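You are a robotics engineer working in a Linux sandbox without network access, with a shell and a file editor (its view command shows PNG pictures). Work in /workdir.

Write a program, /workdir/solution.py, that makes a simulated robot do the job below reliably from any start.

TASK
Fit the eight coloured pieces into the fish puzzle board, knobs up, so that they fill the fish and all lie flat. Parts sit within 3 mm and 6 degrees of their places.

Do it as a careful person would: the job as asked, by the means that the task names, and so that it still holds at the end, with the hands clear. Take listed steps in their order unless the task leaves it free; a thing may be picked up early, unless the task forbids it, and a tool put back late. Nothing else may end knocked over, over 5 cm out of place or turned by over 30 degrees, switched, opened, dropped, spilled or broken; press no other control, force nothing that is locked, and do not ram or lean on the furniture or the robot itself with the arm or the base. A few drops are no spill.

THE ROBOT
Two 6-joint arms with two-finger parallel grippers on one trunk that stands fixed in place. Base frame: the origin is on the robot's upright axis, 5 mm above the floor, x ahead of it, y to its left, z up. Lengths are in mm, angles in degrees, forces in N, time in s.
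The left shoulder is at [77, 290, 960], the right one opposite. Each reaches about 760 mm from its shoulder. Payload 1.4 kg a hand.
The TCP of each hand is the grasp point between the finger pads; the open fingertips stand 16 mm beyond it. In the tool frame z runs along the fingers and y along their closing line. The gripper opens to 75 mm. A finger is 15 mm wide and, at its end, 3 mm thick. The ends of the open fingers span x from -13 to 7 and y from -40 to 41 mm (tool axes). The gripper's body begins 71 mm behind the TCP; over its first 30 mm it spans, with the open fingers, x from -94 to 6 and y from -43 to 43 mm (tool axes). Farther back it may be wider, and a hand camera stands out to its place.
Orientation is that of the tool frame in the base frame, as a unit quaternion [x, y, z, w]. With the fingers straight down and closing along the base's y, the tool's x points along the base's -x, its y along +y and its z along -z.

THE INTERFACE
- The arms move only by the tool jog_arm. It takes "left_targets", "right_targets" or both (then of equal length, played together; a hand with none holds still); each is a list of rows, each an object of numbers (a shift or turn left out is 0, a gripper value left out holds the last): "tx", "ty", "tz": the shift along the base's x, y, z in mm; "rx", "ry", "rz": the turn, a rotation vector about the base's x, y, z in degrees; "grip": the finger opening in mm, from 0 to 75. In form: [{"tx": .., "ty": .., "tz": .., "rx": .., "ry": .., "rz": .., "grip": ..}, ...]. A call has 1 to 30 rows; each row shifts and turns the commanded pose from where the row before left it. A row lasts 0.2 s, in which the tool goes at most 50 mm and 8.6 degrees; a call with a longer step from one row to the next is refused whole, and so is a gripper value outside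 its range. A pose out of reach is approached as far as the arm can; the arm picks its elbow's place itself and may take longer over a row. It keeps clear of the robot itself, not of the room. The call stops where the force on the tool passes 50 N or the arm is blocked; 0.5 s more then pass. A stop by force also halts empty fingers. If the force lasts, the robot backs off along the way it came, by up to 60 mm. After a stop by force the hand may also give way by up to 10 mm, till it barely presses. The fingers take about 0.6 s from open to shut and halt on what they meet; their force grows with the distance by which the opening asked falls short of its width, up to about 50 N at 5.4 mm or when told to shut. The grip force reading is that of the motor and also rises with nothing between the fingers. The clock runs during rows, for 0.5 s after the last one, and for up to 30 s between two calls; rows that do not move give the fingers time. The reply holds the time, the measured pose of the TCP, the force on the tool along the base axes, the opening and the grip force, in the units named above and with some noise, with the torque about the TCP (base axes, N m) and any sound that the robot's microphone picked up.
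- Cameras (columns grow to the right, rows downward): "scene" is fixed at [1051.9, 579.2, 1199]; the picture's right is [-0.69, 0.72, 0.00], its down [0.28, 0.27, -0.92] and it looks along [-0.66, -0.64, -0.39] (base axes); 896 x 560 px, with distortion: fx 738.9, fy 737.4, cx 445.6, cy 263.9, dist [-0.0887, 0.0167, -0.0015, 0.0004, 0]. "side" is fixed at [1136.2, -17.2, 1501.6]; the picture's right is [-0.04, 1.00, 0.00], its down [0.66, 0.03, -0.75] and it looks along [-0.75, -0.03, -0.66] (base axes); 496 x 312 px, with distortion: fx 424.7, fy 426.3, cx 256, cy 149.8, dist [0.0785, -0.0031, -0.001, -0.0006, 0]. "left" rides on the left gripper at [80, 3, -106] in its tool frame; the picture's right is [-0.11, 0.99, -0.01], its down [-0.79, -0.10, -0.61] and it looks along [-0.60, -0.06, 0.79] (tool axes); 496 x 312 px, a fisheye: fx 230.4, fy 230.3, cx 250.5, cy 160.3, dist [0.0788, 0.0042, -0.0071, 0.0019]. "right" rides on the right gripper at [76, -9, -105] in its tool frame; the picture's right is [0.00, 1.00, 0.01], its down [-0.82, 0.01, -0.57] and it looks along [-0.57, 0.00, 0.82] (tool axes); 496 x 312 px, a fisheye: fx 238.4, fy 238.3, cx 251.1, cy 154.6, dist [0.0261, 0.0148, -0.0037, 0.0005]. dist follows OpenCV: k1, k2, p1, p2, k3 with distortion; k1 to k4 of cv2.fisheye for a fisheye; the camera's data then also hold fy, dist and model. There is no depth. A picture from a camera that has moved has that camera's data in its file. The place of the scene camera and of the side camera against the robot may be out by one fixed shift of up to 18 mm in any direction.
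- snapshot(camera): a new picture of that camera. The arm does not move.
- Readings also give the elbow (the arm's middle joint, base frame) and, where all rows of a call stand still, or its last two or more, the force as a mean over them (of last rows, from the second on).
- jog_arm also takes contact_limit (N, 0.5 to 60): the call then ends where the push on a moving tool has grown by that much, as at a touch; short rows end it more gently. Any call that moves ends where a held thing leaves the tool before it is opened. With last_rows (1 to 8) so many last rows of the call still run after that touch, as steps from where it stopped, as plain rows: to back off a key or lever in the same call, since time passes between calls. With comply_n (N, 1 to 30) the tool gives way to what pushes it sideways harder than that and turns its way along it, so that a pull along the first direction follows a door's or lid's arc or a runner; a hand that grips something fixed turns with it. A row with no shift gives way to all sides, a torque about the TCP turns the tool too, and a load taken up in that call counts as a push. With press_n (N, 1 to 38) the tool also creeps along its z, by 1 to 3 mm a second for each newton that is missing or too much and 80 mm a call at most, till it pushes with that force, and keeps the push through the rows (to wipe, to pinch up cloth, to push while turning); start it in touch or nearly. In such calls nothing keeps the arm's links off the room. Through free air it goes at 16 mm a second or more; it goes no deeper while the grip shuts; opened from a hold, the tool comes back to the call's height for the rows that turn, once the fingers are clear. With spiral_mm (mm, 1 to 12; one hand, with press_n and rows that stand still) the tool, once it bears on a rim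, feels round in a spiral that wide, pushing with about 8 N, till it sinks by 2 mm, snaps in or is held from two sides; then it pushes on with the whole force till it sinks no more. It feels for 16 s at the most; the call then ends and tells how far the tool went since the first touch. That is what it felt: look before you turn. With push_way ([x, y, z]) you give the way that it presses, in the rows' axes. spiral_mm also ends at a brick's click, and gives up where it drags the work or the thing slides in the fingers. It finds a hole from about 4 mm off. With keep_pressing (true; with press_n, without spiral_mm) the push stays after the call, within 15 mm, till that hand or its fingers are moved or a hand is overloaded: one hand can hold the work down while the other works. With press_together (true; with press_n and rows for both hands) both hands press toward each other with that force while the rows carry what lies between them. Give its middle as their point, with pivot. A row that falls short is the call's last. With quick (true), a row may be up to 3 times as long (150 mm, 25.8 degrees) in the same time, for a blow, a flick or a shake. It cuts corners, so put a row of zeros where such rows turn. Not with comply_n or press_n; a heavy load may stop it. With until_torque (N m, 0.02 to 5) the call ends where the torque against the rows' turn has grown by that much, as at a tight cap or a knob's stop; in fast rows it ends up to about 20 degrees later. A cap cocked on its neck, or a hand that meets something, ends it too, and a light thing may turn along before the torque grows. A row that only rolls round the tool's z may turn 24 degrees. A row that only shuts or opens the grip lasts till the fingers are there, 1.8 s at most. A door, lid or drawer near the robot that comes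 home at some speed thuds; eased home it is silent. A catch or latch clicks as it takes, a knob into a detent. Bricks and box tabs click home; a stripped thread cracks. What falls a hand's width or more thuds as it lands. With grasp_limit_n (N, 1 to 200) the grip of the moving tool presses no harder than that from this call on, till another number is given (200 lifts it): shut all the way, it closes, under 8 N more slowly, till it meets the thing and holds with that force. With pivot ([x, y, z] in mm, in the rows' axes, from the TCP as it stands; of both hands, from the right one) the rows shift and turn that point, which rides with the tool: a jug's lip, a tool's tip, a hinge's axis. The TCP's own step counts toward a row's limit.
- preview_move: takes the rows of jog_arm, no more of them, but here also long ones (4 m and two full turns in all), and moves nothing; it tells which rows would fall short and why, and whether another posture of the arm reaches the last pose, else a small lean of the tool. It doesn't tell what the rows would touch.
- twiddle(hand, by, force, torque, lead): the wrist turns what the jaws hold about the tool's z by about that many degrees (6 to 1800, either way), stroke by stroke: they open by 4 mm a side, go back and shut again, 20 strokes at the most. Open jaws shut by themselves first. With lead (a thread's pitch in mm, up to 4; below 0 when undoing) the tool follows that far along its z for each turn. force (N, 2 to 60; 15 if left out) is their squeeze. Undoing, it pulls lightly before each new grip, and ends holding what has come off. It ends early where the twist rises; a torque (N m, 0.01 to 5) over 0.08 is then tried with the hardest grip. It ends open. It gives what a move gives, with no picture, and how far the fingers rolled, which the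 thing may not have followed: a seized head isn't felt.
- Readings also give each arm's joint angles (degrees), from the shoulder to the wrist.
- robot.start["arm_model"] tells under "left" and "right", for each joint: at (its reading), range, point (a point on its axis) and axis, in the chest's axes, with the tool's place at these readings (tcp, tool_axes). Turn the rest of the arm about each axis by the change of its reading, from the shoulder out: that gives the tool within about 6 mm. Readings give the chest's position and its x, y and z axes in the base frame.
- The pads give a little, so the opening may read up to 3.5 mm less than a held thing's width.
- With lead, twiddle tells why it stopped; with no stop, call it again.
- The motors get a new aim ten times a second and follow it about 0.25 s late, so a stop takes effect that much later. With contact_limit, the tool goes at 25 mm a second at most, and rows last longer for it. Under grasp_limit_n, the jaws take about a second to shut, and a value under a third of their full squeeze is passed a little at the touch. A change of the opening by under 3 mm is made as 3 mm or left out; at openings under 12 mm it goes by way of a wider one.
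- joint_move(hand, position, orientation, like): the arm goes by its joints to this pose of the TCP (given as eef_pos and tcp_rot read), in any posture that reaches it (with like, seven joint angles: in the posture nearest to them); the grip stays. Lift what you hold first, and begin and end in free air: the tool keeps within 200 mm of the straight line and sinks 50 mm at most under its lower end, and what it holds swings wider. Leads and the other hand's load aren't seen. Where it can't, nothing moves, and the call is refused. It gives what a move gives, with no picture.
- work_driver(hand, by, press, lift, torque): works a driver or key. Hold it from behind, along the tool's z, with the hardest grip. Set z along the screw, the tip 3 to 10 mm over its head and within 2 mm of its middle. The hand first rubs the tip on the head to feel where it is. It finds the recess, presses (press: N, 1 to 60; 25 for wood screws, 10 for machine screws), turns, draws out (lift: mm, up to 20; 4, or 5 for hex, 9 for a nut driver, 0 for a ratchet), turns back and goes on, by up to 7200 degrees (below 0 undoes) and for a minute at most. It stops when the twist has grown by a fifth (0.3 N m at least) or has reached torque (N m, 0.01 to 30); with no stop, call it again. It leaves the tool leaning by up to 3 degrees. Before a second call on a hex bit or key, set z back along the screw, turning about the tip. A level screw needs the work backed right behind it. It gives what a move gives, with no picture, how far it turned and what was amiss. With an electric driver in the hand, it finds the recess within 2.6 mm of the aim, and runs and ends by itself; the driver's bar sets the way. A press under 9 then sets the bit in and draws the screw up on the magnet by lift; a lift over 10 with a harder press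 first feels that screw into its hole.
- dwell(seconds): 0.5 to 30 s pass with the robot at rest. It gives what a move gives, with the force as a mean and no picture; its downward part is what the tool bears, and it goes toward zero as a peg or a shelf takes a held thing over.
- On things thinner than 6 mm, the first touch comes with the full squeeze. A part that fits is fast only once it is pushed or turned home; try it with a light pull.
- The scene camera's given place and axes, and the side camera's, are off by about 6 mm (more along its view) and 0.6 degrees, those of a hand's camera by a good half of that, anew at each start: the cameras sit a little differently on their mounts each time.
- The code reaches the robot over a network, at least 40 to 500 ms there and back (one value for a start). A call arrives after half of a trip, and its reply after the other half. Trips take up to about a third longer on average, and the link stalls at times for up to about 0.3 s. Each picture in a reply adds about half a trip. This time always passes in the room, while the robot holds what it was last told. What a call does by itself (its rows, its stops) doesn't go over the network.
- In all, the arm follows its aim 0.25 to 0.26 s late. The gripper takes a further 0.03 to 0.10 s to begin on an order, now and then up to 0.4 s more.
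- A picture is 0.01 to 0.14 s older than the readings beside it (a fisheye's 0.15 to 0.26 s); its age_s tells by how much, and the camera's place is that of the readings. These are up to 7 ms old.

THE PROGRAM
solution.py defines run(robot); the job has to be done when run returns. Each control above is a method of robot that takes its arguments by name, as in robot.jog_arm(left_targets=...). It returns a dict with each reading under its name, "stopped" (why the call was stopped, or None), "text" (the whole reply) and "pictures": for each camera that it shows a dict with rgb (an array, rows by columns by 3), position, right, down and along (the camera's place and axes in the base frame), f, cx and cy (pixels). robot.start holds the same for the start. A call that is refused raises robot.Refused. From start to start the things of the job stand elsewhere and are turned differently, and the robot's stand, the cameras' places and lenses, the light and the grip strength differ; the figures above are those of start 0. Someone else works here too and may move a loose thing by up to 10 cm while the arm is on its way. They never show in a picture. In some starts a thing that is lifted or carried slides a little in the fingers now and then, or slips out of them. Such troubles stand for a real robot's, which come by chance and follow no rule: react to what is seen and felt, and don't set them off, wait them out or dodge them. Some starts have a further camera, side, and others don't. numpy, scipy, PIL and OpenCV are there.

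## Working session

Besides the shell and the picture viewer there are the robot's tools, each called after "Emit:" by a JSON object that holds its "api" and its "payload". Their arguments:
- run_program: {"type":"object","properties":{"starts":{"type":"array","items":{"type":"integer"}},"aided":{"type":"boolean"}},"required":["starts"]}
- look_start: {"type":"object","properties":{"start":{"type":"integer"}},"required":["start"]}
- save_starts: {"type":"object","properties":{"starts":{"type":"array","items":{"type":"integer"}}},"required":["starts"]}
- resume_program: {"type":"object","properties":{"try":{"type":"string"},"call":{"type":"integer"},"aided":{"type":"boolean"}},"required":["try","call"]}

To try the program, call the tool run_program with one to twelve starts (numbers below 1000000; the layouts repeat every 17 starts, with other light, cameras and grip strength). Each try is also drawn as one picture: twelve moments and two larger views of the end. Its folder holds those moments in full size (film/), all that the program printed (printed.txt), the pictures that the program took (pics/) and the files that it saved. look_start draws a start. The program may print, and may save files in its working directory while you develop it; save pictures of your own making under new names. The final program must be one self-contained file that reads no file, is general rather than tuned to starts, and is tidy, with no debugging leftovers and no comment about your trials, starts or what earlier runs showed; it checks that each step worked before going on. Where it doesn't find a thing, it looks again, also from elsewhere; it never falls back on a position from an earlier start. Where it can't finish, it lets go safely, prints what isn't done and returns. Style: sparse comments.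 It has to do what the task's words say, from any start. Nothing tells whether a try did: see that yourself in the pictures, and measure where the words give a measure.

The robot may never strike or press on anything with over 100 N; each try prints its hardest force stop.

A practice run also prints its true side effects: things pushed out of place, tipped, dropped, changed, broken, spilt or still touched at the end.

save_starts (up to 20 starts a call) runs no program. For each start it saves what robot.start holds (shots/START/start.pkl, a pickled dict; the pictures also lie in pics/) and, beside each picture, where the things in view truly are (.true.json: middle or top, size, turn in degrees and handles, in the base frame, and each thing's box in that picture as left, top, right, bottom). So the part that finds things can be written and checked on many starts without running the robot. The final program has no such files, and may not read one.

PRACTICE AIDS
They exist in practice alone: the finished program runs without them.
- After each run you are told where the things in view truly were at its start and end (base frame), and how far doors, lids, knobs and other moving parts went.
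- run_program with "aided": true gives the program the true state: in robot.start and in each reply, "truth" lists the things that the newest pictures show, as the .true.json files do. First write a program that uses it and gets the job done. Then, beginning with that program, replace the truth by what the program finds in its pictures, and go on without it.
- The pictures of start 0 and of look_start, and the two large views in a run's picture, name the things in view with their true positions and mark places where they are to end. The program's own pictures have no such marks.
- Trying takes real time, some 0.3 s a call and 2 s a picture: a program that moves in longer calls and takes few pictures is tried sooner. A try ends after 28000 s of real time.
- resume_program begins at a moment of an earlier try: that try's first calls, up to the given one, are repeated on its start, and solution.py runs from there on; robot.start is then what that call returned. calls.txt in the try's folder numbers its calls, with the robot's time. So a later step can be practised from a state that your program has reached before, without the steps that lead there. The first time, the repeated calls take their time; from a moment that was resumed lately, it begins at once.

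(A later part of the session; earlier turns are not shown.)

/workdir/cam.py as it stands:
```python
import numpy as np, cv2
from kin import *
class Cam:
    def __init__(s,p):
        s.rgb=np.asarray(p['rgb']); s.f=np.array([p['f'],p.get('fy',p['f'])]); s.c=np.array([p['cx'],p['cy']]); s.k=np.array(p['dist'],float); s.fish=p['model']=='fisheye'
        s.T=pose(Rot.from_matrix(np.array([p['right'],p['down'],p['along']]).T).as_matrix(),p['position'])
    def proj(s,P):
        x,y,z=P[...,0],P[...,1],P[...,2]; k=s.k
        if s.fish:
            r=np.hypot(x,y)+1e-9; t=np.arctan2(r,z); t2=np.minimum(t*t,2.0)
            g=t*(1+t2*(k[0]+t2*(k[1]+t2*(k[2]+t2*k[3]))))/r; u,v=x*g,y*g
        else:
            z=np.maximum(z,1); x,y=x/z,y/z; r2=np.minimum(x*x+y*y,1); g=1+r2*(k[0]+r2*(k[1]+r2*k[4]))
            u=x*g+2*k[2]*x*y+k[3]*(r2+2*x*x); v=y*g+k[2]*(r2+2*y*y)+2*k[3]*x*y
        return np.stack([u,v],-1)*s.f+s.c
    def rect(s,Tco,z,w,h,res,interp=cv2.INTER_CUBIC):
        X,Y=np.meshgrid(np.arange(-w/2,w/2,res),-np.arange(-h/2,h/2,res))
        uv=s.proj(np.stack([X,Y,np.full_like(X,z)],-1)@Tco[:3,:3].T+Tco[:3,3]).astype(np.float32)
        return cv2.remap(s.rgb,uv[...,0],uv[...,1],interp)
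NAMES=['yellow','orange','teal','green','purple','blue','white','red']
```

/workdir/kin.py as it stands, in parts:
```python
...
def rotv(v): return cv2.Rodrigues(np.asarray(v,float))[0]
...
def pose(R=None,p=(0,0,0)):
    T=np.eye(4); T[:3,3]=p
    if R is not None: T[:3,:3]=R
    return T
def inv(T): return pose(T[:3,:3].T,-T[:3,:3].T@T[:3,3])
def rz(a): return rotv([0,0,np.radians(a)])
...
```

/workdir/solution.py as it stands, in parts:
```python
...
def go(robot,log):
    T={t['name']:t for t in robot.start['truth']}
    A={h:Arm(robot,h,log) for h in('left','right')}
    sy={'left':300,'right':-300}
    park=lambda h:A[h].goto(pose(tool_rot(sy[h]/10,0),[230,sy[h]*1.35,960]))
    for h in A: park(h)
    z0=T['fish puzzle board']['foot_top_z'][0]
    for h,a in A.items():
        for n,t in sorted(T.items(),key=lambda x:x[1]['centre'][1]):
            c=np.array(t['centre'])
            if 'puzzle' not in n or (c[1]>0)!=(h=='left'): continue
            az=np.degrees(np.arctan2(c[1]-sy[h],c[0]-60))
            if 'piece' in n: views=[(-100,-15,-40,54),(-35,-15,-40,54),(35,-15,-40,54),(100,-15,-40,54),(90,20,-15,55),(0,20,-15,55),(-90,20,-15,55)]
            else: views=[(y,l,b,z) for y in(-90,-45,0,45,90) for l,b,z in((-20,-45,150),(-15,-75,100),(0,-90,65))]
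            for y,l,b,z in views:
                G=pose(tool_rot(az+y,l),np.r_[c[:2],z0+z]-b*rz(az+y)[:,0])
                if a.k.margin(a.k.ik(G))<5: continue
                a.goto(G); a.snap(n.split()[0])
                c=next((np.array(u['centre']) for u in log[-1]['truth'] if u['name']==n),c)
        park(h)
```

View /workdir/my/a.png

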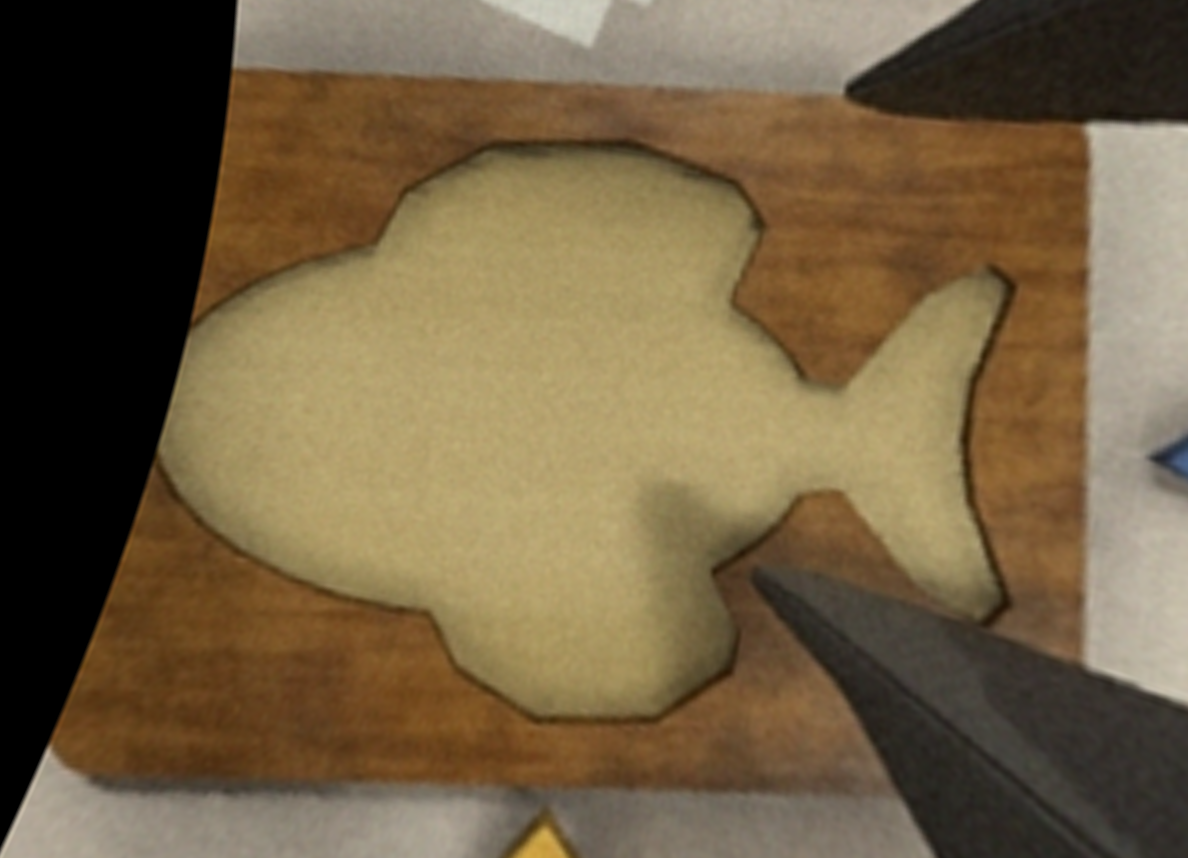

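```bash
cd /workdir && cat > init_model.py <<'EOF'
import numpy as np, pickle, cv2
def build(items,org):
    out=[]
    for i,it in enumerate(items):
        if len(it)==2: out.append(it); continue
        c=np.array(it[:2],float); r=it[2]; a=np.array(items[i-1])-c; b=np.array(items[i+1])-c
        a0=np.arctan2(a[1],a[0]); a1=np.arctan2(b[1],b[0]); d=(a1-a0+np.pi)%(2*np.pi)-np.pi; d-=np.sign(d)*2*np.pi
        for k in range(1,7): out.append(c+r*np.array([np.cos(a0+d*k/7),np.sin(a0+d*k/7)]))
    P=(np.array(out,float)-org)*[1,-1]
    if cv2.contourArea(P.astype(np.float32),True)<0: P=P[::-1]
    return P
D=dict(
yellow=([(280,91),(296,170),(283,172),(266,185,23),(287,198),(301,198),(303,212),(300,290),(268,405),(212,374),(163,333),(133,290),(122,248),(133,205),(163,163),(212,122)],(220,270),(51,92)),
orange=([(1528,38),(1590,41),(1589,57),(1602,76,23),(1617,60),(1619,45),(1673,55),(1688,97),(1695,146),(1681,148),(1665,165,23),(1685,177),(1699,175),(1704,215),(1703,270),(1677,395),(1627,403),(1626,384),(1612,365,23),(1598,386),(1599,406),(1533,408),(1552,322),(1539,320),(1520,305,21),(1542,297),(1556,297),(1561,260),(1560,180)],(1633,258),(61,110)),
teal=([(128,657),(185,636),(245,625),(305,621),(338,745),(342,791),(304,792),(304,779),(290,762,23),(275,779),(275,793),(156,797),(152,757),(134,758),(114,748,21),(132,736),(149,734)],(213,703),(75,53)),
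green=([(944,724),(970,675),(1050,622),(1185,612),(1288,643),(1316,684),(1291,756),(1230,733),(1155,718),(1152,731),(1141,748,21),(1130,730),(1131,716),(1090,713),(1020,715)],(1183,667),(115,48)),
purple=([(57,1119),(120,1122),(190,1116),(188,1097),(198,1077,21),(213,1094),(215,1113),(275,1101),(336,1080),(361,1133),(355,1170),(280,1220),(162,1219),(83,1169)],(268,1160),(89,48)),
blue=([(1106,1006),(1160,1030),(1212,1068),(1250,1113),(1296,1122),(1296,1153),(1279,1153),(1262,1169,23),(1279,1184),(1296,1184),(1296,1217),(1255,1224),(1210,1268),(1160,1300),(1096,1326),(1124,1215),(1127,1119),(1110,1121),(1090,1110,21),(1108,1097),(1124,1095)],(1188,1122),(69,97)),
white=([(172,1523),(303,1525),(304,1507),(317,1488,21),(329,1507),(329,1526),(371,1527),(370,1570),(363,1605),(348,1602),(326,1617,23),(343,1634),(355,1635),(330,1723),(265,1720),(200,1708),(140,1689),(168,1580)],(232,1640),(65,74)),
red=([(1088,1552),(1160,1455),(1225,1417),(1245,1434),(1213,1535),(1206,1590),(1213,1648),(1252,1745),(1233,1764),(1165,1728),(1090,1638),(1089,1606),(1070,1606),(1052,1594,21),(1070,1583),(1088,1583)],(1146,1570),(67,106)))
M={}
for n,(it,org,size) in D.items():
    P=build(it,org); e=np.ptp(P,axis=0); k=sum(size)*280/300/e.sum(); print(n,1/k*280/300,e*k*300/280)
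    M[n]=dict(poly=P*k,z0=0.,z1=12.,knob=np.zeros(2))
R=np.array([(152,412),(163,370),(195,325),(245,290),(305,262),(375,245),(403,190),(487,143),(630,142),(738,182),(765,224),(735,302),(775,337),(807,380),(843,384),(922,295),(992,265),(1015,285),(976,383),(968,440),(973,500),(1010,603),(988,626),(917,585),(843,491),(803,496),(765,537),(715,573),(739,630),(733,671),(658,721),(535,720),(455,665),(428,613),(360,603),(290,580),(232,545),(185,502),(160,458)],np.float32)
H=cv2.getPerspectiveTransform(np.float32([(90,62),(1090,105),(1083,795),(45,775)]),np.float32([(-140,96),(140,96),(140,-96),(-140,-96)]))
R=cv2.perspectiveTransform(R[None],H)[0].astype(float)
if cv2.contourArea(R.astype(np.float32),True)>0: R=R[::-1]
M['recess']=dict(poly=R,z0=15.,z1=22.)
r=11
M['board']=dict(poly=np.array([(sx*(140-r)+r*np.cos(a),sy*(96-r)+r*np.sin(a)) for k,(sx,sy) in enumerate([(1,1),(-1,1),(-1,-1),(1,-1)]) for a in np.radians(k*90+np.array([0,30,60,90]))]),z0=0.,z1=22.)
pickle.dump(M,open('model0.pkl','wb'))
EOF
python3 init_model.py
cat > ba_lib.py <<'EOF'
import numpy as np, cv2, pickle
from cam import *
class Loop:
    def __init__(s,d,step=1.2):
        s.poly=P=d['poly']; s.z0=d['z0']; s.z1=d['z1']; s.knob=d.get('knob')
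        seg=[];t=[]
        E=np.roll(P,-1,0)-P; L=np.linalg.norm(E,axis=1)
        for i,l in enumerate(L):
            n=max(1,int((l-1.6)/step)+1); seg+=[i]*n; t+=list(0.5+(np.arange(n)-(n-1)/2)*step/l)
        seg=np.array(seg); t=np.array(t); xy=P[seg]+E[seg]*t[:,None]; tn=E[seg]/L[seg,None]; n=len(t)
        s.seg=np.r_[seg,seg]; s.t=np.r_[t,t]; s.top=np.arange(2*n)<n
        s.P=np.c_[np.r_[xy,xy],np.where(s.top,s.z1,s.z0)]; s.tan=np.c_[np.r_[tn,tn],np.zeros(2*n)]
        s.nrm=np.c_[s.tan[:,1],-s.tan[:,0],np.zeros(2*n)]
        s.lo=P.min(0)-8; res=0.25; sz=((P.max(0)+8-s.lo)/res).astype(int)
        m=np.zeros(sz[::-1],np.uint8); cv2.fillPoly(m,[np.round((P-s.lo)/res*16).astype(np.int32)],1,shift=4)
        s.sd=(cv2.distanceTransform(1-m,cv2.DIST_L2,5)-cv2.distanceTransform(m,cv2.DIST_L2,5))*res
    def sdf(s,xy):
        i=np.clip(((xy-s.lo)*4+.5).astype(int),0,np.array(s.sd.shape[::-1])-1); return s.sd[i[...,1],i[...,0]]
def ap(T,P): return P@T[:3,:3].T+T[:3,3]
def hidden(L,name,T,Pc,own):
    Ti=inv(T); P=ap(Ti,Pc); C=Ti[:3,3]; d=(C-P); d=d[:,:2]/np.maximum(d[:,2:],1)
    lp=L[name]; f=np.linspace(0,1,6)
    za=np.clip(lp.z0-P[:,2],0,None); zb=lp.z1-P[:,2]
    Q=P[:,None,:2]+d[:,None]*(za[:,None]+(zb-za)[:,None]*f)[...,None]
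    sd=lp.sdf(Q)
    if name=='board': sd=np.maximum(sd,-L['recess'].sdf(Q))
    h=(zb>0.5)&(sd.min(1)<(-0.7 if own else 2.0))
    if name!='board':
        za=np.clip(lp.z1-P[:,2],0,None); zb=29.5-P[:,2]; r=lp.knob-P[:,:2]
        t=np.clip((r*d).sum(1)/((d*d).sum(1)+1e-9),za,zb)
        h|=np.linalg.norm(r-d*t[:,None],axis=1)<9
    return h
def grip_mask(cam,Ttool,w):
    Tc=inv(cam.T)@Ttool; m=np.zeros(cam.rgb.shape[:2],np.uint8)
    def hull(V):
        V=np.array(V,float); V=(V[:,None,None]+(V[None]-V[:,None])[:,:,None]*np.linspace(0,1,5)[:,None]).reshape(-1,3)
        cv2.fillConvexPoly(m,cv2.convexHull(cam.proj(ap(Tc,V)).astype(np.int32)),1)
    for sg in(-1,1):
        hull([(x,sg*(w/2+y),z) for x,y,z in[(7,0,16),(7,3,16),(-10,0,16),(-10,3,16),(-12,0,-55),(-12,32,-55),(-80,0,-65),(-80,32,-65),(-10,32,-72)]])
    hull([(x,y,z) for x in(-94,6) for y in(-50,50) for z in(-71,-140)])
    m|=cv2.erode((cam.rgb.max(2)<12).astype(np.uint8),np.ones((9,9)))
    m=cv2.dilate(m,cv2.getStructuringElement(cv2.MORPH_ELLIPSE,(21,21)))
    m[:4]=1;m[-4:]=1;m[:,:4]=1;m[:,-4:]=1
    return m
def visible(L,cam,objs,mask,sep=3.5):
    out=[]
    for name,T in objs.items():
        for ln in (['board','recess'] if name=='board' else [name]):
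            lp=L[ln]; Pc=ap(T,lp.P); uv=cam.proj(Pc); n=len(uv)//2
            tv=cam.proj(Pc+0.1*lp.tan@T[:3,:3].T)-uv; tl=np.linalg.norm(tv,axis=1); tv/=tl[:,None]
            nv=np.c_[-tv[:,1],tv[:,0]]
            gap=((uv[n:]-uv[:n])*nv[:n]).sum(1)
            ok=np.r_[(gap<0.2)|(gap>sep),gap>sep]
            i=np.clip(uv.round().astype(int),0,np.array(mask.shape[::-1])-1); ok&=mask[i[:,1],i[:,0]]==0
            ok&=(np.linalg.norm(Pc,axis=1)<330)&(Pc[:,2]>0.45*np.linalg.norm(Pc,axis=1))
            idx=np.flatnonzero(ok)
            for o,To in objs.items():
                if len(idx): idx=idx[~hidden(L,o,To,Pc[idx],o==name)]
            if len(idx)>10: out.append(dict(name=name,loop=ln,idx=idx,Pc=Pc[idx],uv=uv[idx],nv=nv[idx],w=np.minimum(tl[idx]*10/1.5,1),crease=np.r_[gap,gap][idx]>1))
    return out
def profiles(img,uv,nv,R):
    s=np.arange(-R-1,R+1.01,0.5); tv=np.c_[nv[:,1],-nv[:,0]]; pr=0
    for o in(-1,0,1):
        Q=((uv+o*tv)[:,None]+nv[:,None]*s[:,None]).astype(np.float32)
        pr=pr+cv2.remap(img,Q[...,0],Q[...,1],cv2.INTER_CUBIC,borderMode=cv2.BORDER_REPLICATE)/3
    g=np.linalg.norm(pr[:,2:]-pr[:,:-2],axis=2)
    return s[1:-1],g,pr[:,1:-1]
def measure(img,uv,nv,R):
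    s,g,pr=profiles(img,uv,nv,R)
    pk=(g[:,1:-1]>=g[:,:-2])&(g[:,1:-1]>g[:,2:])
    sc=np.where(pk,np.sqrt(g[:,1:-1])*np.exp(-0.5*(s[1:-1]/(0.8*R))**2),0); k=sc.argmax(1)+1; r=np.arange(len(k))
    a,b,c=g[r,k-1],g[r,k],g[r,k+1]
    return s[k]+0.25*(a-c)/np.minimum(a-2*b+c,-1e-6),np.where(sc.max(1)>0,b,0)
def jac(cam,Pc,nv):
    uv=cam.proj(Pc)
    return np.stack([((cam.proj(Pc+0.01*e)-uv)*nv).sum(1)*100 for e in np.eye(3)],1)
def step(d): return pose(rotv(d[3:]),d[:3])
def fit_cam(L,cam,img,Tcw,W,mask,Rs=(8,5,3,2,2)):
    for R in Rs:
        V=visible(L,cam,{n:Tcw@T for n,T in W.items()},mask)
        if not V: return Tcw,0
        Pc,uv,nv,w0=[np.concatenate([v[k] for v in V]) for k in('Pc','uv','nv','w')]
        d,g=measure(img,uv,nv,R); G=jac(cam,Pc,nv); J=np.c_[G,np.cross(Pc,G)]; x=np.zeros(6)
        for it in range(5):
            w=w0*np.clip(g/10,0,1)/(1+((d-J@x)/(R*0.25))**2)
            x=np.linalg.solve((J.T*w)@J+np.diag([.05]*3+[1e3]*3),(J.T*w)@d)
        Tcw=step(x)@Tcw
    return Tcw,float((w0*(np.abs(d-J@x)<0.8)*(g>3)).sum()/w0.sum())
def coarse(L,cam,img,Tcw,W,mask,S=36):
    b=cv2.GaussianBlur(img,(0,0),1.0); gx=cv2.Sobel(b,cv2.CV_32F,1,0)/8; gy=cv2.Sobel(b,cv2.CV_32F,0,1)/8
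    c=(gx*gx-gy*gy).sum(2); s=(2*gx*gy).sum(2); m=np.hypot(c,s)+16
    F=cv2.GaussianBlur(np.dstack([c/m,s/m])*(1-mask)[...,None],(0,0),1.2); F=np.pad(F,((S,S),(S,S),(0,0)))
    res=[]
    for roll in(-4,-2,0,2,4):
      for dz in (-8,0,8):
        T=pose(rz(roll),[0,0,dz])@Tcw
        V=visible(L,cam,{n:T@Tw for n,Tw in W.items()},mask)
        if not V: continue
        uv,nv,w=[np.concatenate([v[k] for v in V]) for k in('uv','nv','w')]
        K=np.zeros(mask.shape+(2,),np.float32); i=uv.round().astype(int)
        np.add.at(K,(i[:,1],i[:,0]),np.c_[nv[:,0]**2-nv[:,1]**2,2*nv[:,0]*nv[:,1]]*w[:,None])
        r=cv2.matchTemplate(F,K,cv2.TM_CCORR)/w.sum(); _,v,_,p=cv2.minMaxLoc(r)
        res.append((v,pose(rotv([-(p[1]-S)/cam.f[1],(p[0]-S)/cam.f[0],0]))@T))
    res.sort(key=lambda x:-x[0]); return [r[1] for r in res[:3]]
def draw(L,cam,objs,mask,k=3):
    im=cv2.resize(cam.rgb,None,fx=k,fy=k,interpolation=cv2.INTER_CUBIC)
    for v in visible(L,cam,objs,mask):
        for p,t in zip(v['uv'],L[v['loop']].top[v['idx']]): cv2.circle(im,tuple(np.round(((p+.5)*k-.5)*16).astype(int)),12,(0,255,0) if t else (0,255,255),-1,cv2.LINE_AA,4)
    cs,_=cv2.findContours(cv2.resize(mask,None,fx=k,fy=k),cv2.RETR_LIST,cv2.CHAIN_APPROX_NONE); cv2.drawContours(im,cs,-1,(255,0,0))
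    return im
EOF
cat > ba_init.py <<'EOF'
from ba_lib import *
M=pickle.load(open('model0.pkl','rb')); L={n:Loop(d,2.0) for n,d in M.items()}
views=[]; OB={}
for run in ['005_start13','006_start30','006_start47','006_start19','006_start8']:
    st,log=pickle.load(open(f'runs/{run}/log.pkl','rb'))
    cur={t['name']:t for t in st['truth']}; sc=cur['fish puzzle board']['size'][0]/280; z0=cur['fish puzzle board']['foot_top_z'][0]
    qs=[]
    for l in log:
        if l['kind']!='pic': continue
        cur.update({t['name']:t for t in l['truth']})
        keys={}
        for n,t in cur.items():
            if 'puzzle' not in n: continue
            n=n.split()[0].replace('fish','board'); key=(run,n,*t['centre'][:2],t['yaw']); keys[n]=key
            P=M[n]['poly']; mid=(P.min(0)+P.max(0))/2
            OB.setdefault(key,pose(rz(t['yaw']),np.r_[np.array(t['centre'][:2])/sc,0])@pose(None,np.r_[-mid,0]))
        cam=Cam(l['pic']); mask=grip_mask(cam,l['T'],l['w']); img=cv2.GaussianBlur(cam.rgb.astype(np.float32),(0,0),0.6)
        Tc=cam.T.copy(); Tc[:3,3]=(Tc[:3,3]-[0,0,z0])/sc; W={n:OB[k] for n,k in keys.items()}
        best=max([fit_cam(L,cam,img,T,W,mask) for T in coarse(L,cam,img,inv(Tc),W,mask)],key=lambda x:x[1])
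        views.append(dict(run=run,tag=l['tag'],hand=l['hand'],cam=cam,mask=mask,T=best[0],score=best[1],keys=keys,q=l['q'],qc=l['qc'],Tt=l['T'],sc=sc,z0=z0)); qs.append(best[1])
    print(run,np.sort(qs).round(2)[::5],flush=True)
pickle.dump((M,views,OB),open('ba0.pkl','wb'))
from PIL import Image
sel=[views[i] for i in (3,50,100,150,200,290)]
ims=[draw(L,v['cam'],{n:v['T']@OB[k] for n,k in v['keys'].items()},v['mask'],2) for v in sel]
Image.fromarray(np.vstack([np.hstack(ims[i:i+2]) for i in(0,2,4)])).save('my/a.png')
EOF
time python3 ba_init.py
```

```text
yellow 3.4615384615384617 [52.28888889 90.71111111]
orange 3.359709036619153 [ 60.87141566 110.12858434]
teal 3.3124167974811525 [74.86658994 53.13341006]
green 3.237333342835312 [114.90939011  48.09060989]
purple 3.4118675771781097 [89.10076172 47.89923828]
blue 3.289270331244137 [68.71398585 97.28601415]
white 3.4945751919409327 [66.10245518 72.89754482]
red 3.275965181448381 [ 67.07701829 105.92298171]
005_start13 [0.5  0.58 0.61 0.63 0.64 0.65 0.66 0.68 0.71 0.72 0.72 0.73 0.74 0.75
 0.75 0.77 0.83 0.85]
006_start30 [0.5  0.55 0.57 0.59 0.6  0.62 0.63 0.64 0.67 0.67 0.71 0.77 0.92]
006_start47 [0.54 0.56 0.59 0.6  0.62 0.63 0.64 0.66 0.68 0.69 0.72 0.77 0.83]
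006_start19 [0.49 0.55 0.58 0.63 0.64 0.67 0.7  0.71 0.73 0.77 0.79 0.82 0.96]
006_start8 [0.54 0.59 0.62 0.64 0.65 0.66 0.68 0.69 0.71 0.72 0.79 0.93]
real	1m58.891s
user	1m57.136s
sys	0m1.664s
```

View /workdir/my/a.png

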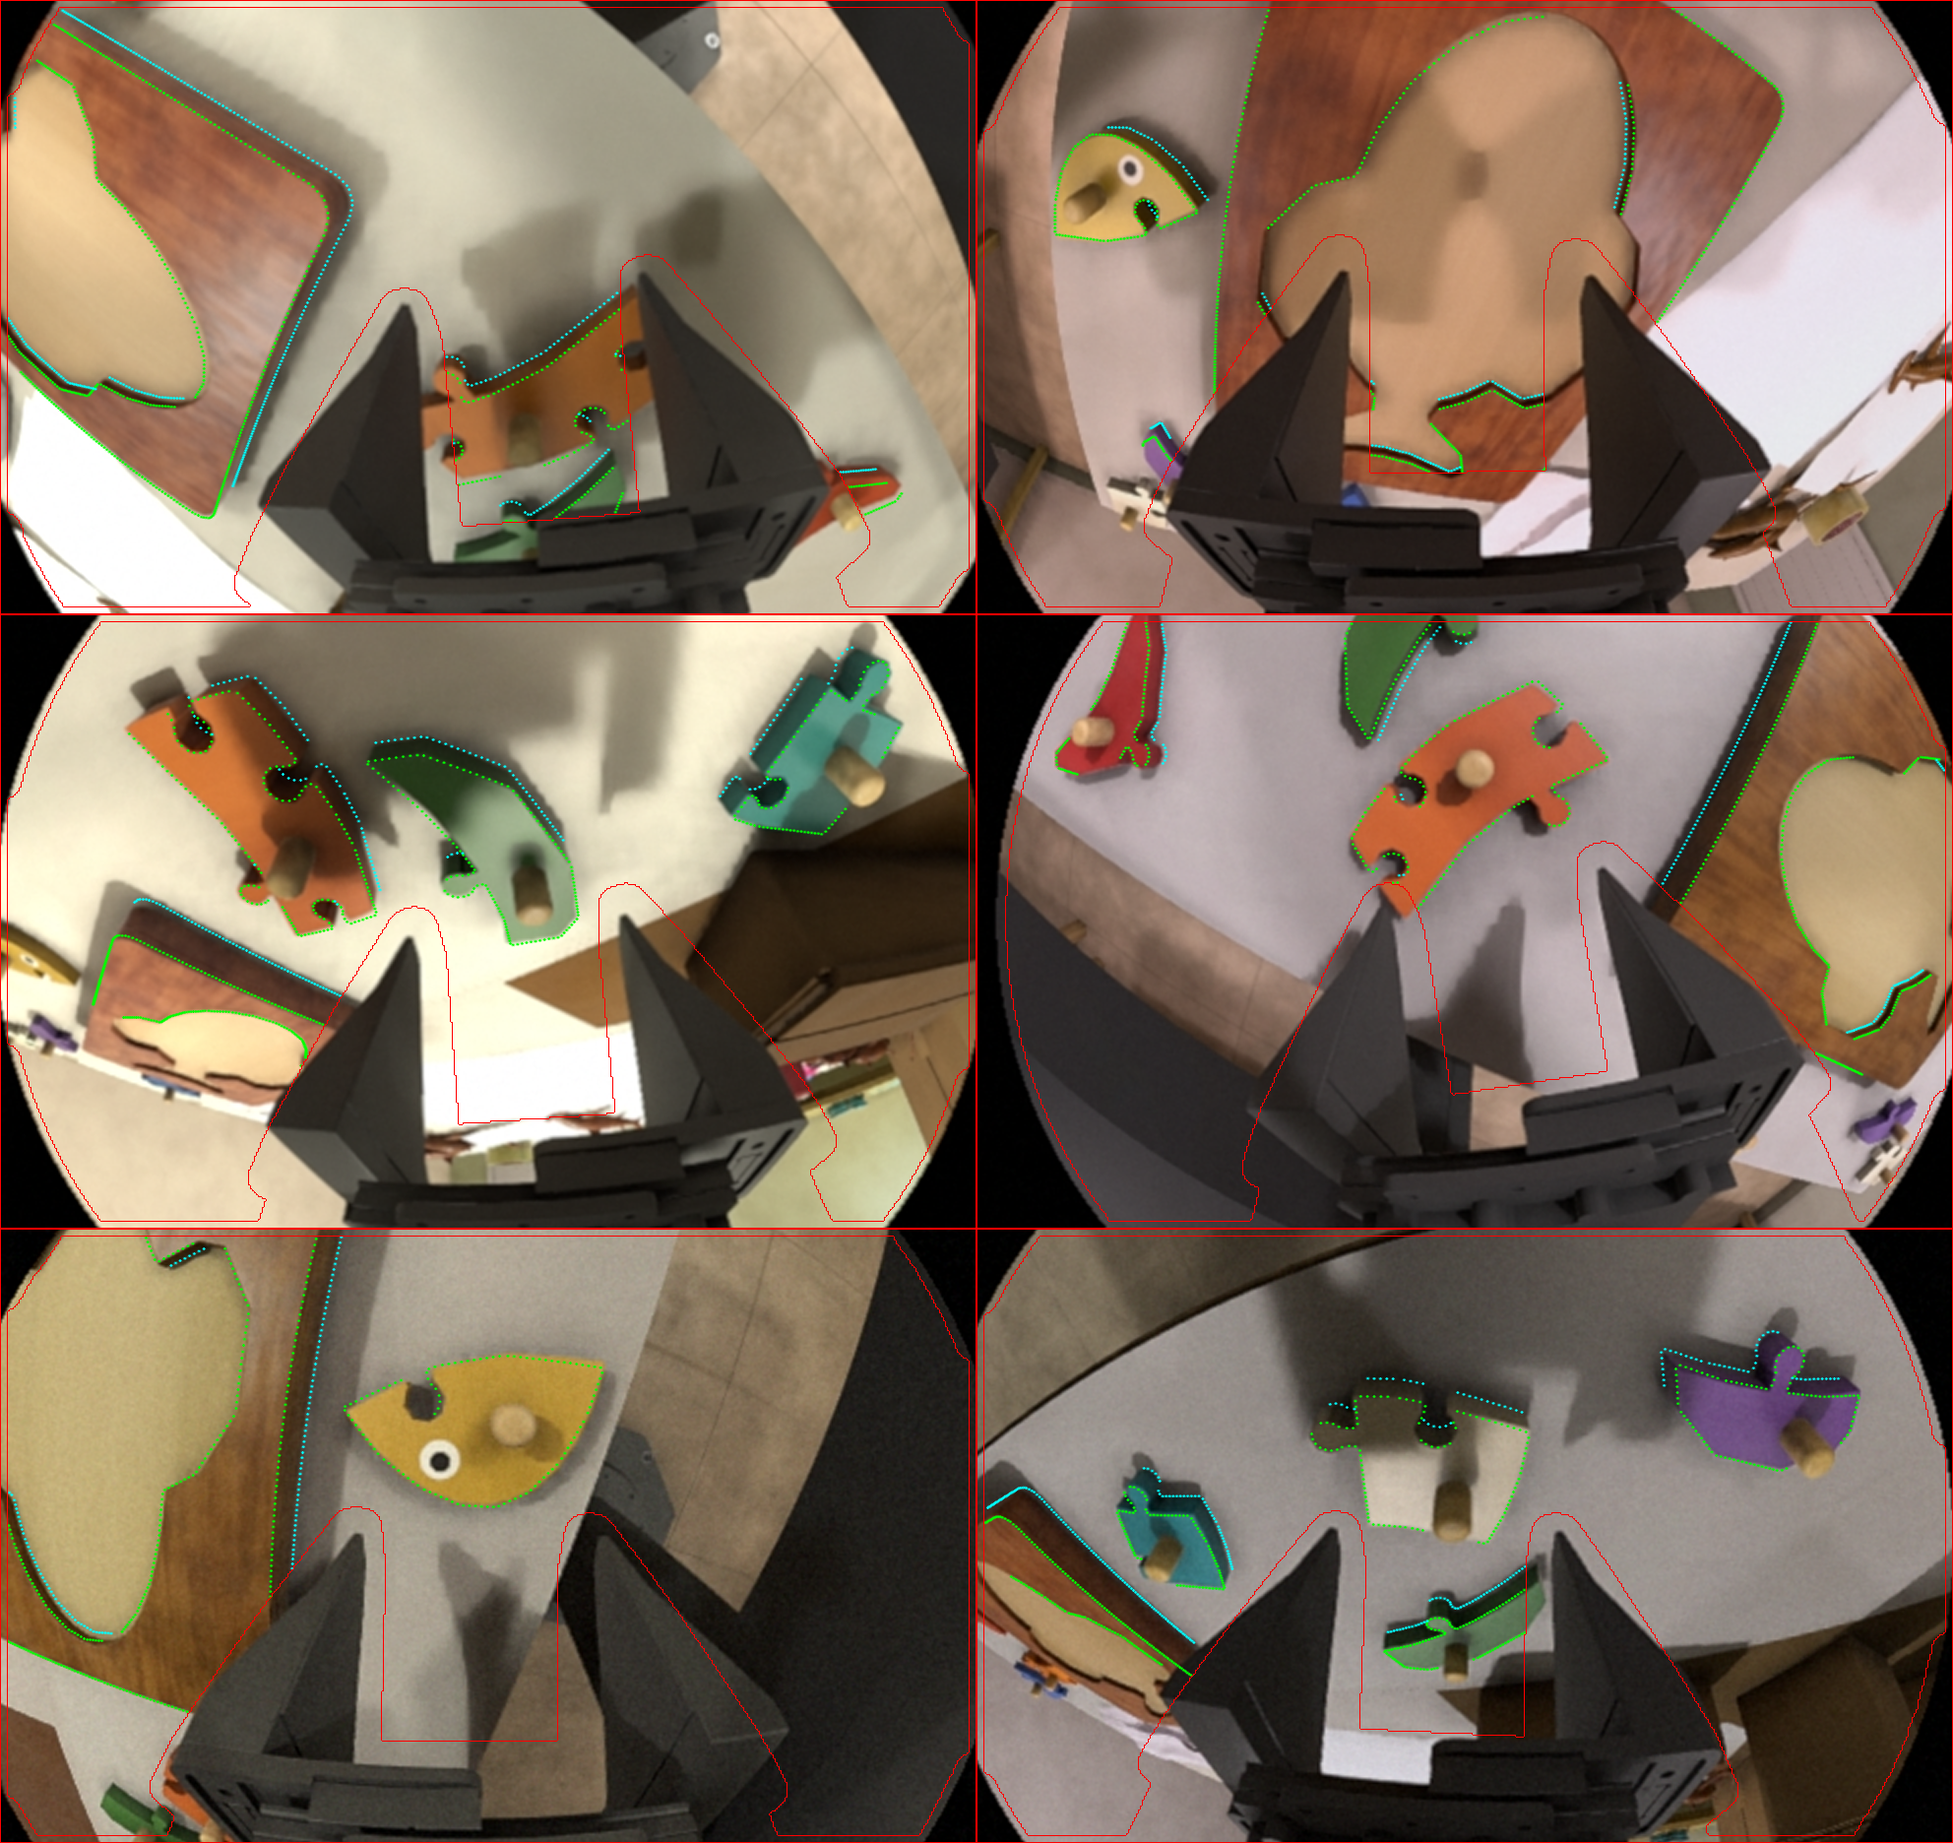

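```bash
cd /workdir && cat > ba.py <<'EOF'
from ba_lib import *
import sys, scipy.sparse as sp, scipy.sparse.linalg as sl
M,views,OB=pickle.load(open(sys.argv[1],'rb'))
bias={}
for R in map(float,sys.argv[3].split(',')):
    L={n:Loop(d,1.2) for n,d in M.items()}
    off={}; prior=[]
    def add(k,p): off[k]=len(prior); prior.extend(p)
    for i in range(len(views)): add(i,[.01]*3+[100]*3)
    for k in OB: add(k,[.1,.1,100])
    for n in M: add(n,[3. if n!='board' else 1e9]*M[n]['poly'].size)
    for n in('pz','bz','rz','bw'): add(n,[.1])
    for v in views:
        if (v['run'],v['hand']) not in off: add((v['run'],v['hand']),[1.])
    I=[];Jc=[];X=[];D=[];W=[];N=0;who=[]
    for i,v in enumerate(views):
        cam=v['cam']; img=cv2.GaussianBlur(cam.rgb.astype(np.float32),(0,0),0.5); objs={n:v['T']@OB[k] for n,k in v['keys'].items()}
        for s in visible(L,cam,objs,v['mask']):
            lp=L[s['loop']]; idx=s['idx']; d,g=measure(img,s['uv'],s['nv'],R); G=jac(cam,s['Pc'],s['nv']); Go=G@objs[s['name']][:3,:3]; n=len(idx); rows=N+np.arange(n); N+=n
            a,b=[cv2.remap(img,(s['uv']+s['nv']*(d+o)[:,None]).astype(np.float32)[None],None,cv2.INTER_LINEAR)[0] for o in(-2,2)]
            ct=(((a-b)/(a+b+1))*(a-b)**2).sum(1)/(((a-b)**2).sum(1)+1); bk=(v['run'],v['hand']); d=d-bias.get(bk,0)*ct
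            def put(c,x): I.append(rows); Jc.append(np.broadcast_to(c,n)); X.append(x)
            put(off[bk],ct)
            for k,x in enumerate(np.c_[G,np.cross(s['Pc'],G)].T): put(off[i]+k,x)
            P=lp.P[idx]
            for k,x in enumerate([Go[:,0],Go[:,1],P[:,0]*Go[:,1]-P[:,1]*Go[:,0]]): put(off[v['keys'][s['name']]]+k,x)
            for k in(0,1):
                put(off[s['loop']]+2*lp.seg[idx]+k,Go[:,k]*(1-lp.t[idx])); put(off[s['loop']]+2*((lp.seg[idx]+1)%len(lp.poly))+k,Go[:,k]*lp.t[idx])
            put(off['bz' if s['name']=='board' else 'pz'],Go[:,2]*lp.top[idx])
            if s['loop']=='recess': put(off['rz'],Go[:,2]*~lp.top[idx])
            if s['loop']=='board': put(off['bw'],Go[:,1]*np.sign(P[:,1]))
            D.append(d); W.append(s['w']*np.clip(g/10,0,1)*np.where(lp.top[idx],1,0.3)); who.append(np.c_[np.full(n,i),np.full(n,list(M).index(s['loop'])),idx,lp.top[idx],s['crease'],(Go*lp.nrm[idx]).sum(1),g])
    J=sp.csr_matrix((np.concatenate(X),(np.concatenate(I),np.concatenate(Jc))),shape=(N,len(prior))); D=np.concatenate(D); W=np.concatenate(W); x=np.zeros(len(prior)); who=np.concatenate(who)
    del I,Jc,X
    for it in range(4):
        w=W/(1+((D-J@x)/(R*0.2))**2)**(1 if R>2.5 else 2)
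        JW=J.T@sp.diags(w); x=np.linalg.solve((JW@J).toarray()+np.diag(prior),JW@D)
    r=D-J@x
    for i,v in enumerate(views): v['T']=step(x[off[i]:off[i]+6])@v['T']; m=who[:,0]==i; v['score']=(W[m]*(abs(r[m])<0.5)).sum()/W[m].sum()
    for k in OB: d=x[off[k]:]; OB[k]=OB[k]@step([d[0],d[1],0,0,0,d[2]])
    for k in off:
        if isinstance(k,tuple) and len(k)==2: bias[k]=bias.get(k,0)+x[off[k]]
    for n,d in M.items():
        d['poly']=d['poly']+x[off[n]:off[n]+d['poly'].size].reshape(-1,2); d['z1']+=x[off['bz' if n in('board','recess') else 'pz']]
    M['recess']['z0']+=x[off['rz']]; M['board']['poly'][:,1]+=np.sign(M['board']['poly'][:,1])*x[off['bw']]
    print(R,N,'med',[np.median(abs(r[(who[:,3]==t)&(who[:,4]==c)])).round(3) for t,c in((1,0),(1,1),(0,1))],'z',np.round([M['red']['z1'],M['recess']['z0'],M['recess']['z1'],M['board']['poly'][:,1].max()],2),np.sort([v['score'] for v in views])[[0,3,10,150]].round(2),flush=True)
print({k:round(b,2) for k,b in bias.items()})
pickle.dump((M,views,OB),open(sys.argv[2],'wb')); pickle.dump((who,r,W,L),open('res.pkl','wb'))
EOF
time python3 ba.py ba0.pkl ba1.pkl 6,5,4,3,3,2.5,2.5,2.5
```

```text
6.0 314078 med [np.float64(0.165), np.float64(0.165), np.float64(0.349)] z [10.1  16.3  20.9  95.87] [0.43 0.58 0.66 0.83]
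5.0 280033 med [np.float64(0.13), np.float64(0.131), np.float64(0.296)] z [10.33 15.87 21.13 95.81] [0.49 0.64 0.8  0.89]
4.0 293347 med [np.float64(0.118), np.float64(0.117), np.float64(0.257)] z [10.4  15.82 21.2  95.83] [0.49 0.72 0.82 0.91]
3.0 295518 med [np.float64(0.114), np.float64(0.112), np.float64(0.241)] z [10.44 15.83 21.24 95.83] [0.51 0.75 0.84 0.92]
3.0 296125 med [np.float64(0.113), np.float64(0.112), np.float64(0.24)] z [10.44 15.83 21.25 95.83] [0.52 0.8  0.84 0.92]
2.5 296207 med [np.float64(0.107), np.float64(0.106), np.float64(0.231)] z [10.56 15.98 21.43 95.85] [0.54 0.8  0.83 0.92]
2.5 296554 med [np.float64(0.106), np.float64(0.107), np.float64(0.229)] z [10.58 15.99 21.46 95.85] [0.58 0.79 0.84 0.92]
2.5 297205 med [np.float64(0.106), np.float64(0.107), np.float64(0.23)] z [10.58 16.   21.46 95.85] [0.59 0.79 0.84 0.92]
{('005_start13', 'left'): np.float64(0.34), ('005_start13', 'right'): np.float64(0.18), ('006_start30', 'left'): np.float64(0.28), ('006_start30', 'right'): np.float64(0.14), ('006_start47', 'left'): np.float64(0.17), ('006_start47', 'right'): np.float64(0.08), ('006_start19', 'left'): np.float64(0.11), ('006_start19', 'right'): np.float64(0.23), ('006_start8', 'left'): np.float64(0.16), ('006_start8', 'right'): np.float64(0.09)}
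real	0m49.779s
user	0m47.953s
sys	0m1.870s
```

```bash
cd /workdir && cat > ba_show.py <<'EOF'
from ba_lib import *
import sys
from PIL import Image
M,views,OB=pickle.load(open(sys.argv[1],'rb')); who,r,W,L=pickle.load(open('res.pkl','rb'))
ims=[]; K=4.
for n in NAMES:
    P=M[n]['poly']; mid=(P.min(0)+P.max(0))/2; acc=0;c=0
    for v in views:
        T=v['T']@OB[v['keys'][n]]@pose(None,np.r_[mid,0]); C=inv(T)[:3,3]
        if v['tag']==n and np.hypot(*C[:2])<0.5*C[2] and v['score']>.8 and not v['run'].startswith('005'): acc=acc+v['cam'].rect(T,M[n]['z1'],116,116,1/K).astype(float); c+=1
    im=np.clip(acc/c*1.3,0,255).astype(np.uint8)
    px=lambda Q:np.round(((Q-mid)*[1,-1]+58)*K*16).astype(int)
    for p in px(P): cv2.circle(im,tuple(p),20,(0,0,255),-1,cv2.LINE_AA,4)
    li=list(M).index(n); lp=L[n]; m=(who[:,1]==li)&(who[:,3]==1)&(abs(who[:,5])>1.2)
    pts=[]
    for i in range(len(lp.P)//2):
        k=m&(who[:,2]==i)
        if k.sum()>5: pts.append(lp.P[i,:2]+lp.nrm[i,:2]*10*np.median(r[k]/who[k,5]))
    cv2.polylines(im,[px(np.array(pts)).astype(np.int32)],True,(255,255,255),1,cv2.LINE_AA,4)
    ims.append(im)
Image.fromarray(np.vstack([np.hstack(ims[:4]),np.hstack(ims[4:])])).save('my/a.png')
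for n in('recess','board'):
    li=list(M).index(n); lp=L[n]; m=(who[:,1]==li)&(who[:,3]==1)&(abs(who[:,5])>0.8); wi=who[m]; rr=r[m]/wi[:,5]
    e=np.array([np.median(rr[wi[:,2]==i]) if (wi[:,2]==i).sum()>5 else 0 for i in range(len(lp.P)//2)])
    print(n,[(int(s),float(abs(e[lp.seg[:len(e)]==s]).max().round(2))) for s in range(len(lp.poly)) if abs(e[lp.seg[:len(e)]==s]).max()>.12])
EOF
python3 ba_show.py ba1.pkl
```

```text
recess [(0, 0.49), (1, 0.18), (2, 0.37), (3, 0.14), (4, 0.18), (7, 0.18), (8, 0.2), (10, 0.5), (11, 0.23), (12, 0.29), (13, 0.19), (15, 0.12), (17, 0.14), (25, 0.34), (26, 0.29), (28, 0.17), (33, 0.21), (34, 0.18), (35, 0.27), (36, 0.39), (37, 0.34), (38, 0.46)]
board [(0, 0.24), (1, 0.36), (2, 0.17), (3, 0.17), (4, 0.29), (5, 0.25), (6, 0.16), (9, 0.27), (10, 0.14), (11, 0.15), (12, 0.25), (13, 0.35), (14, 0.22), (15, 0.14)]
```

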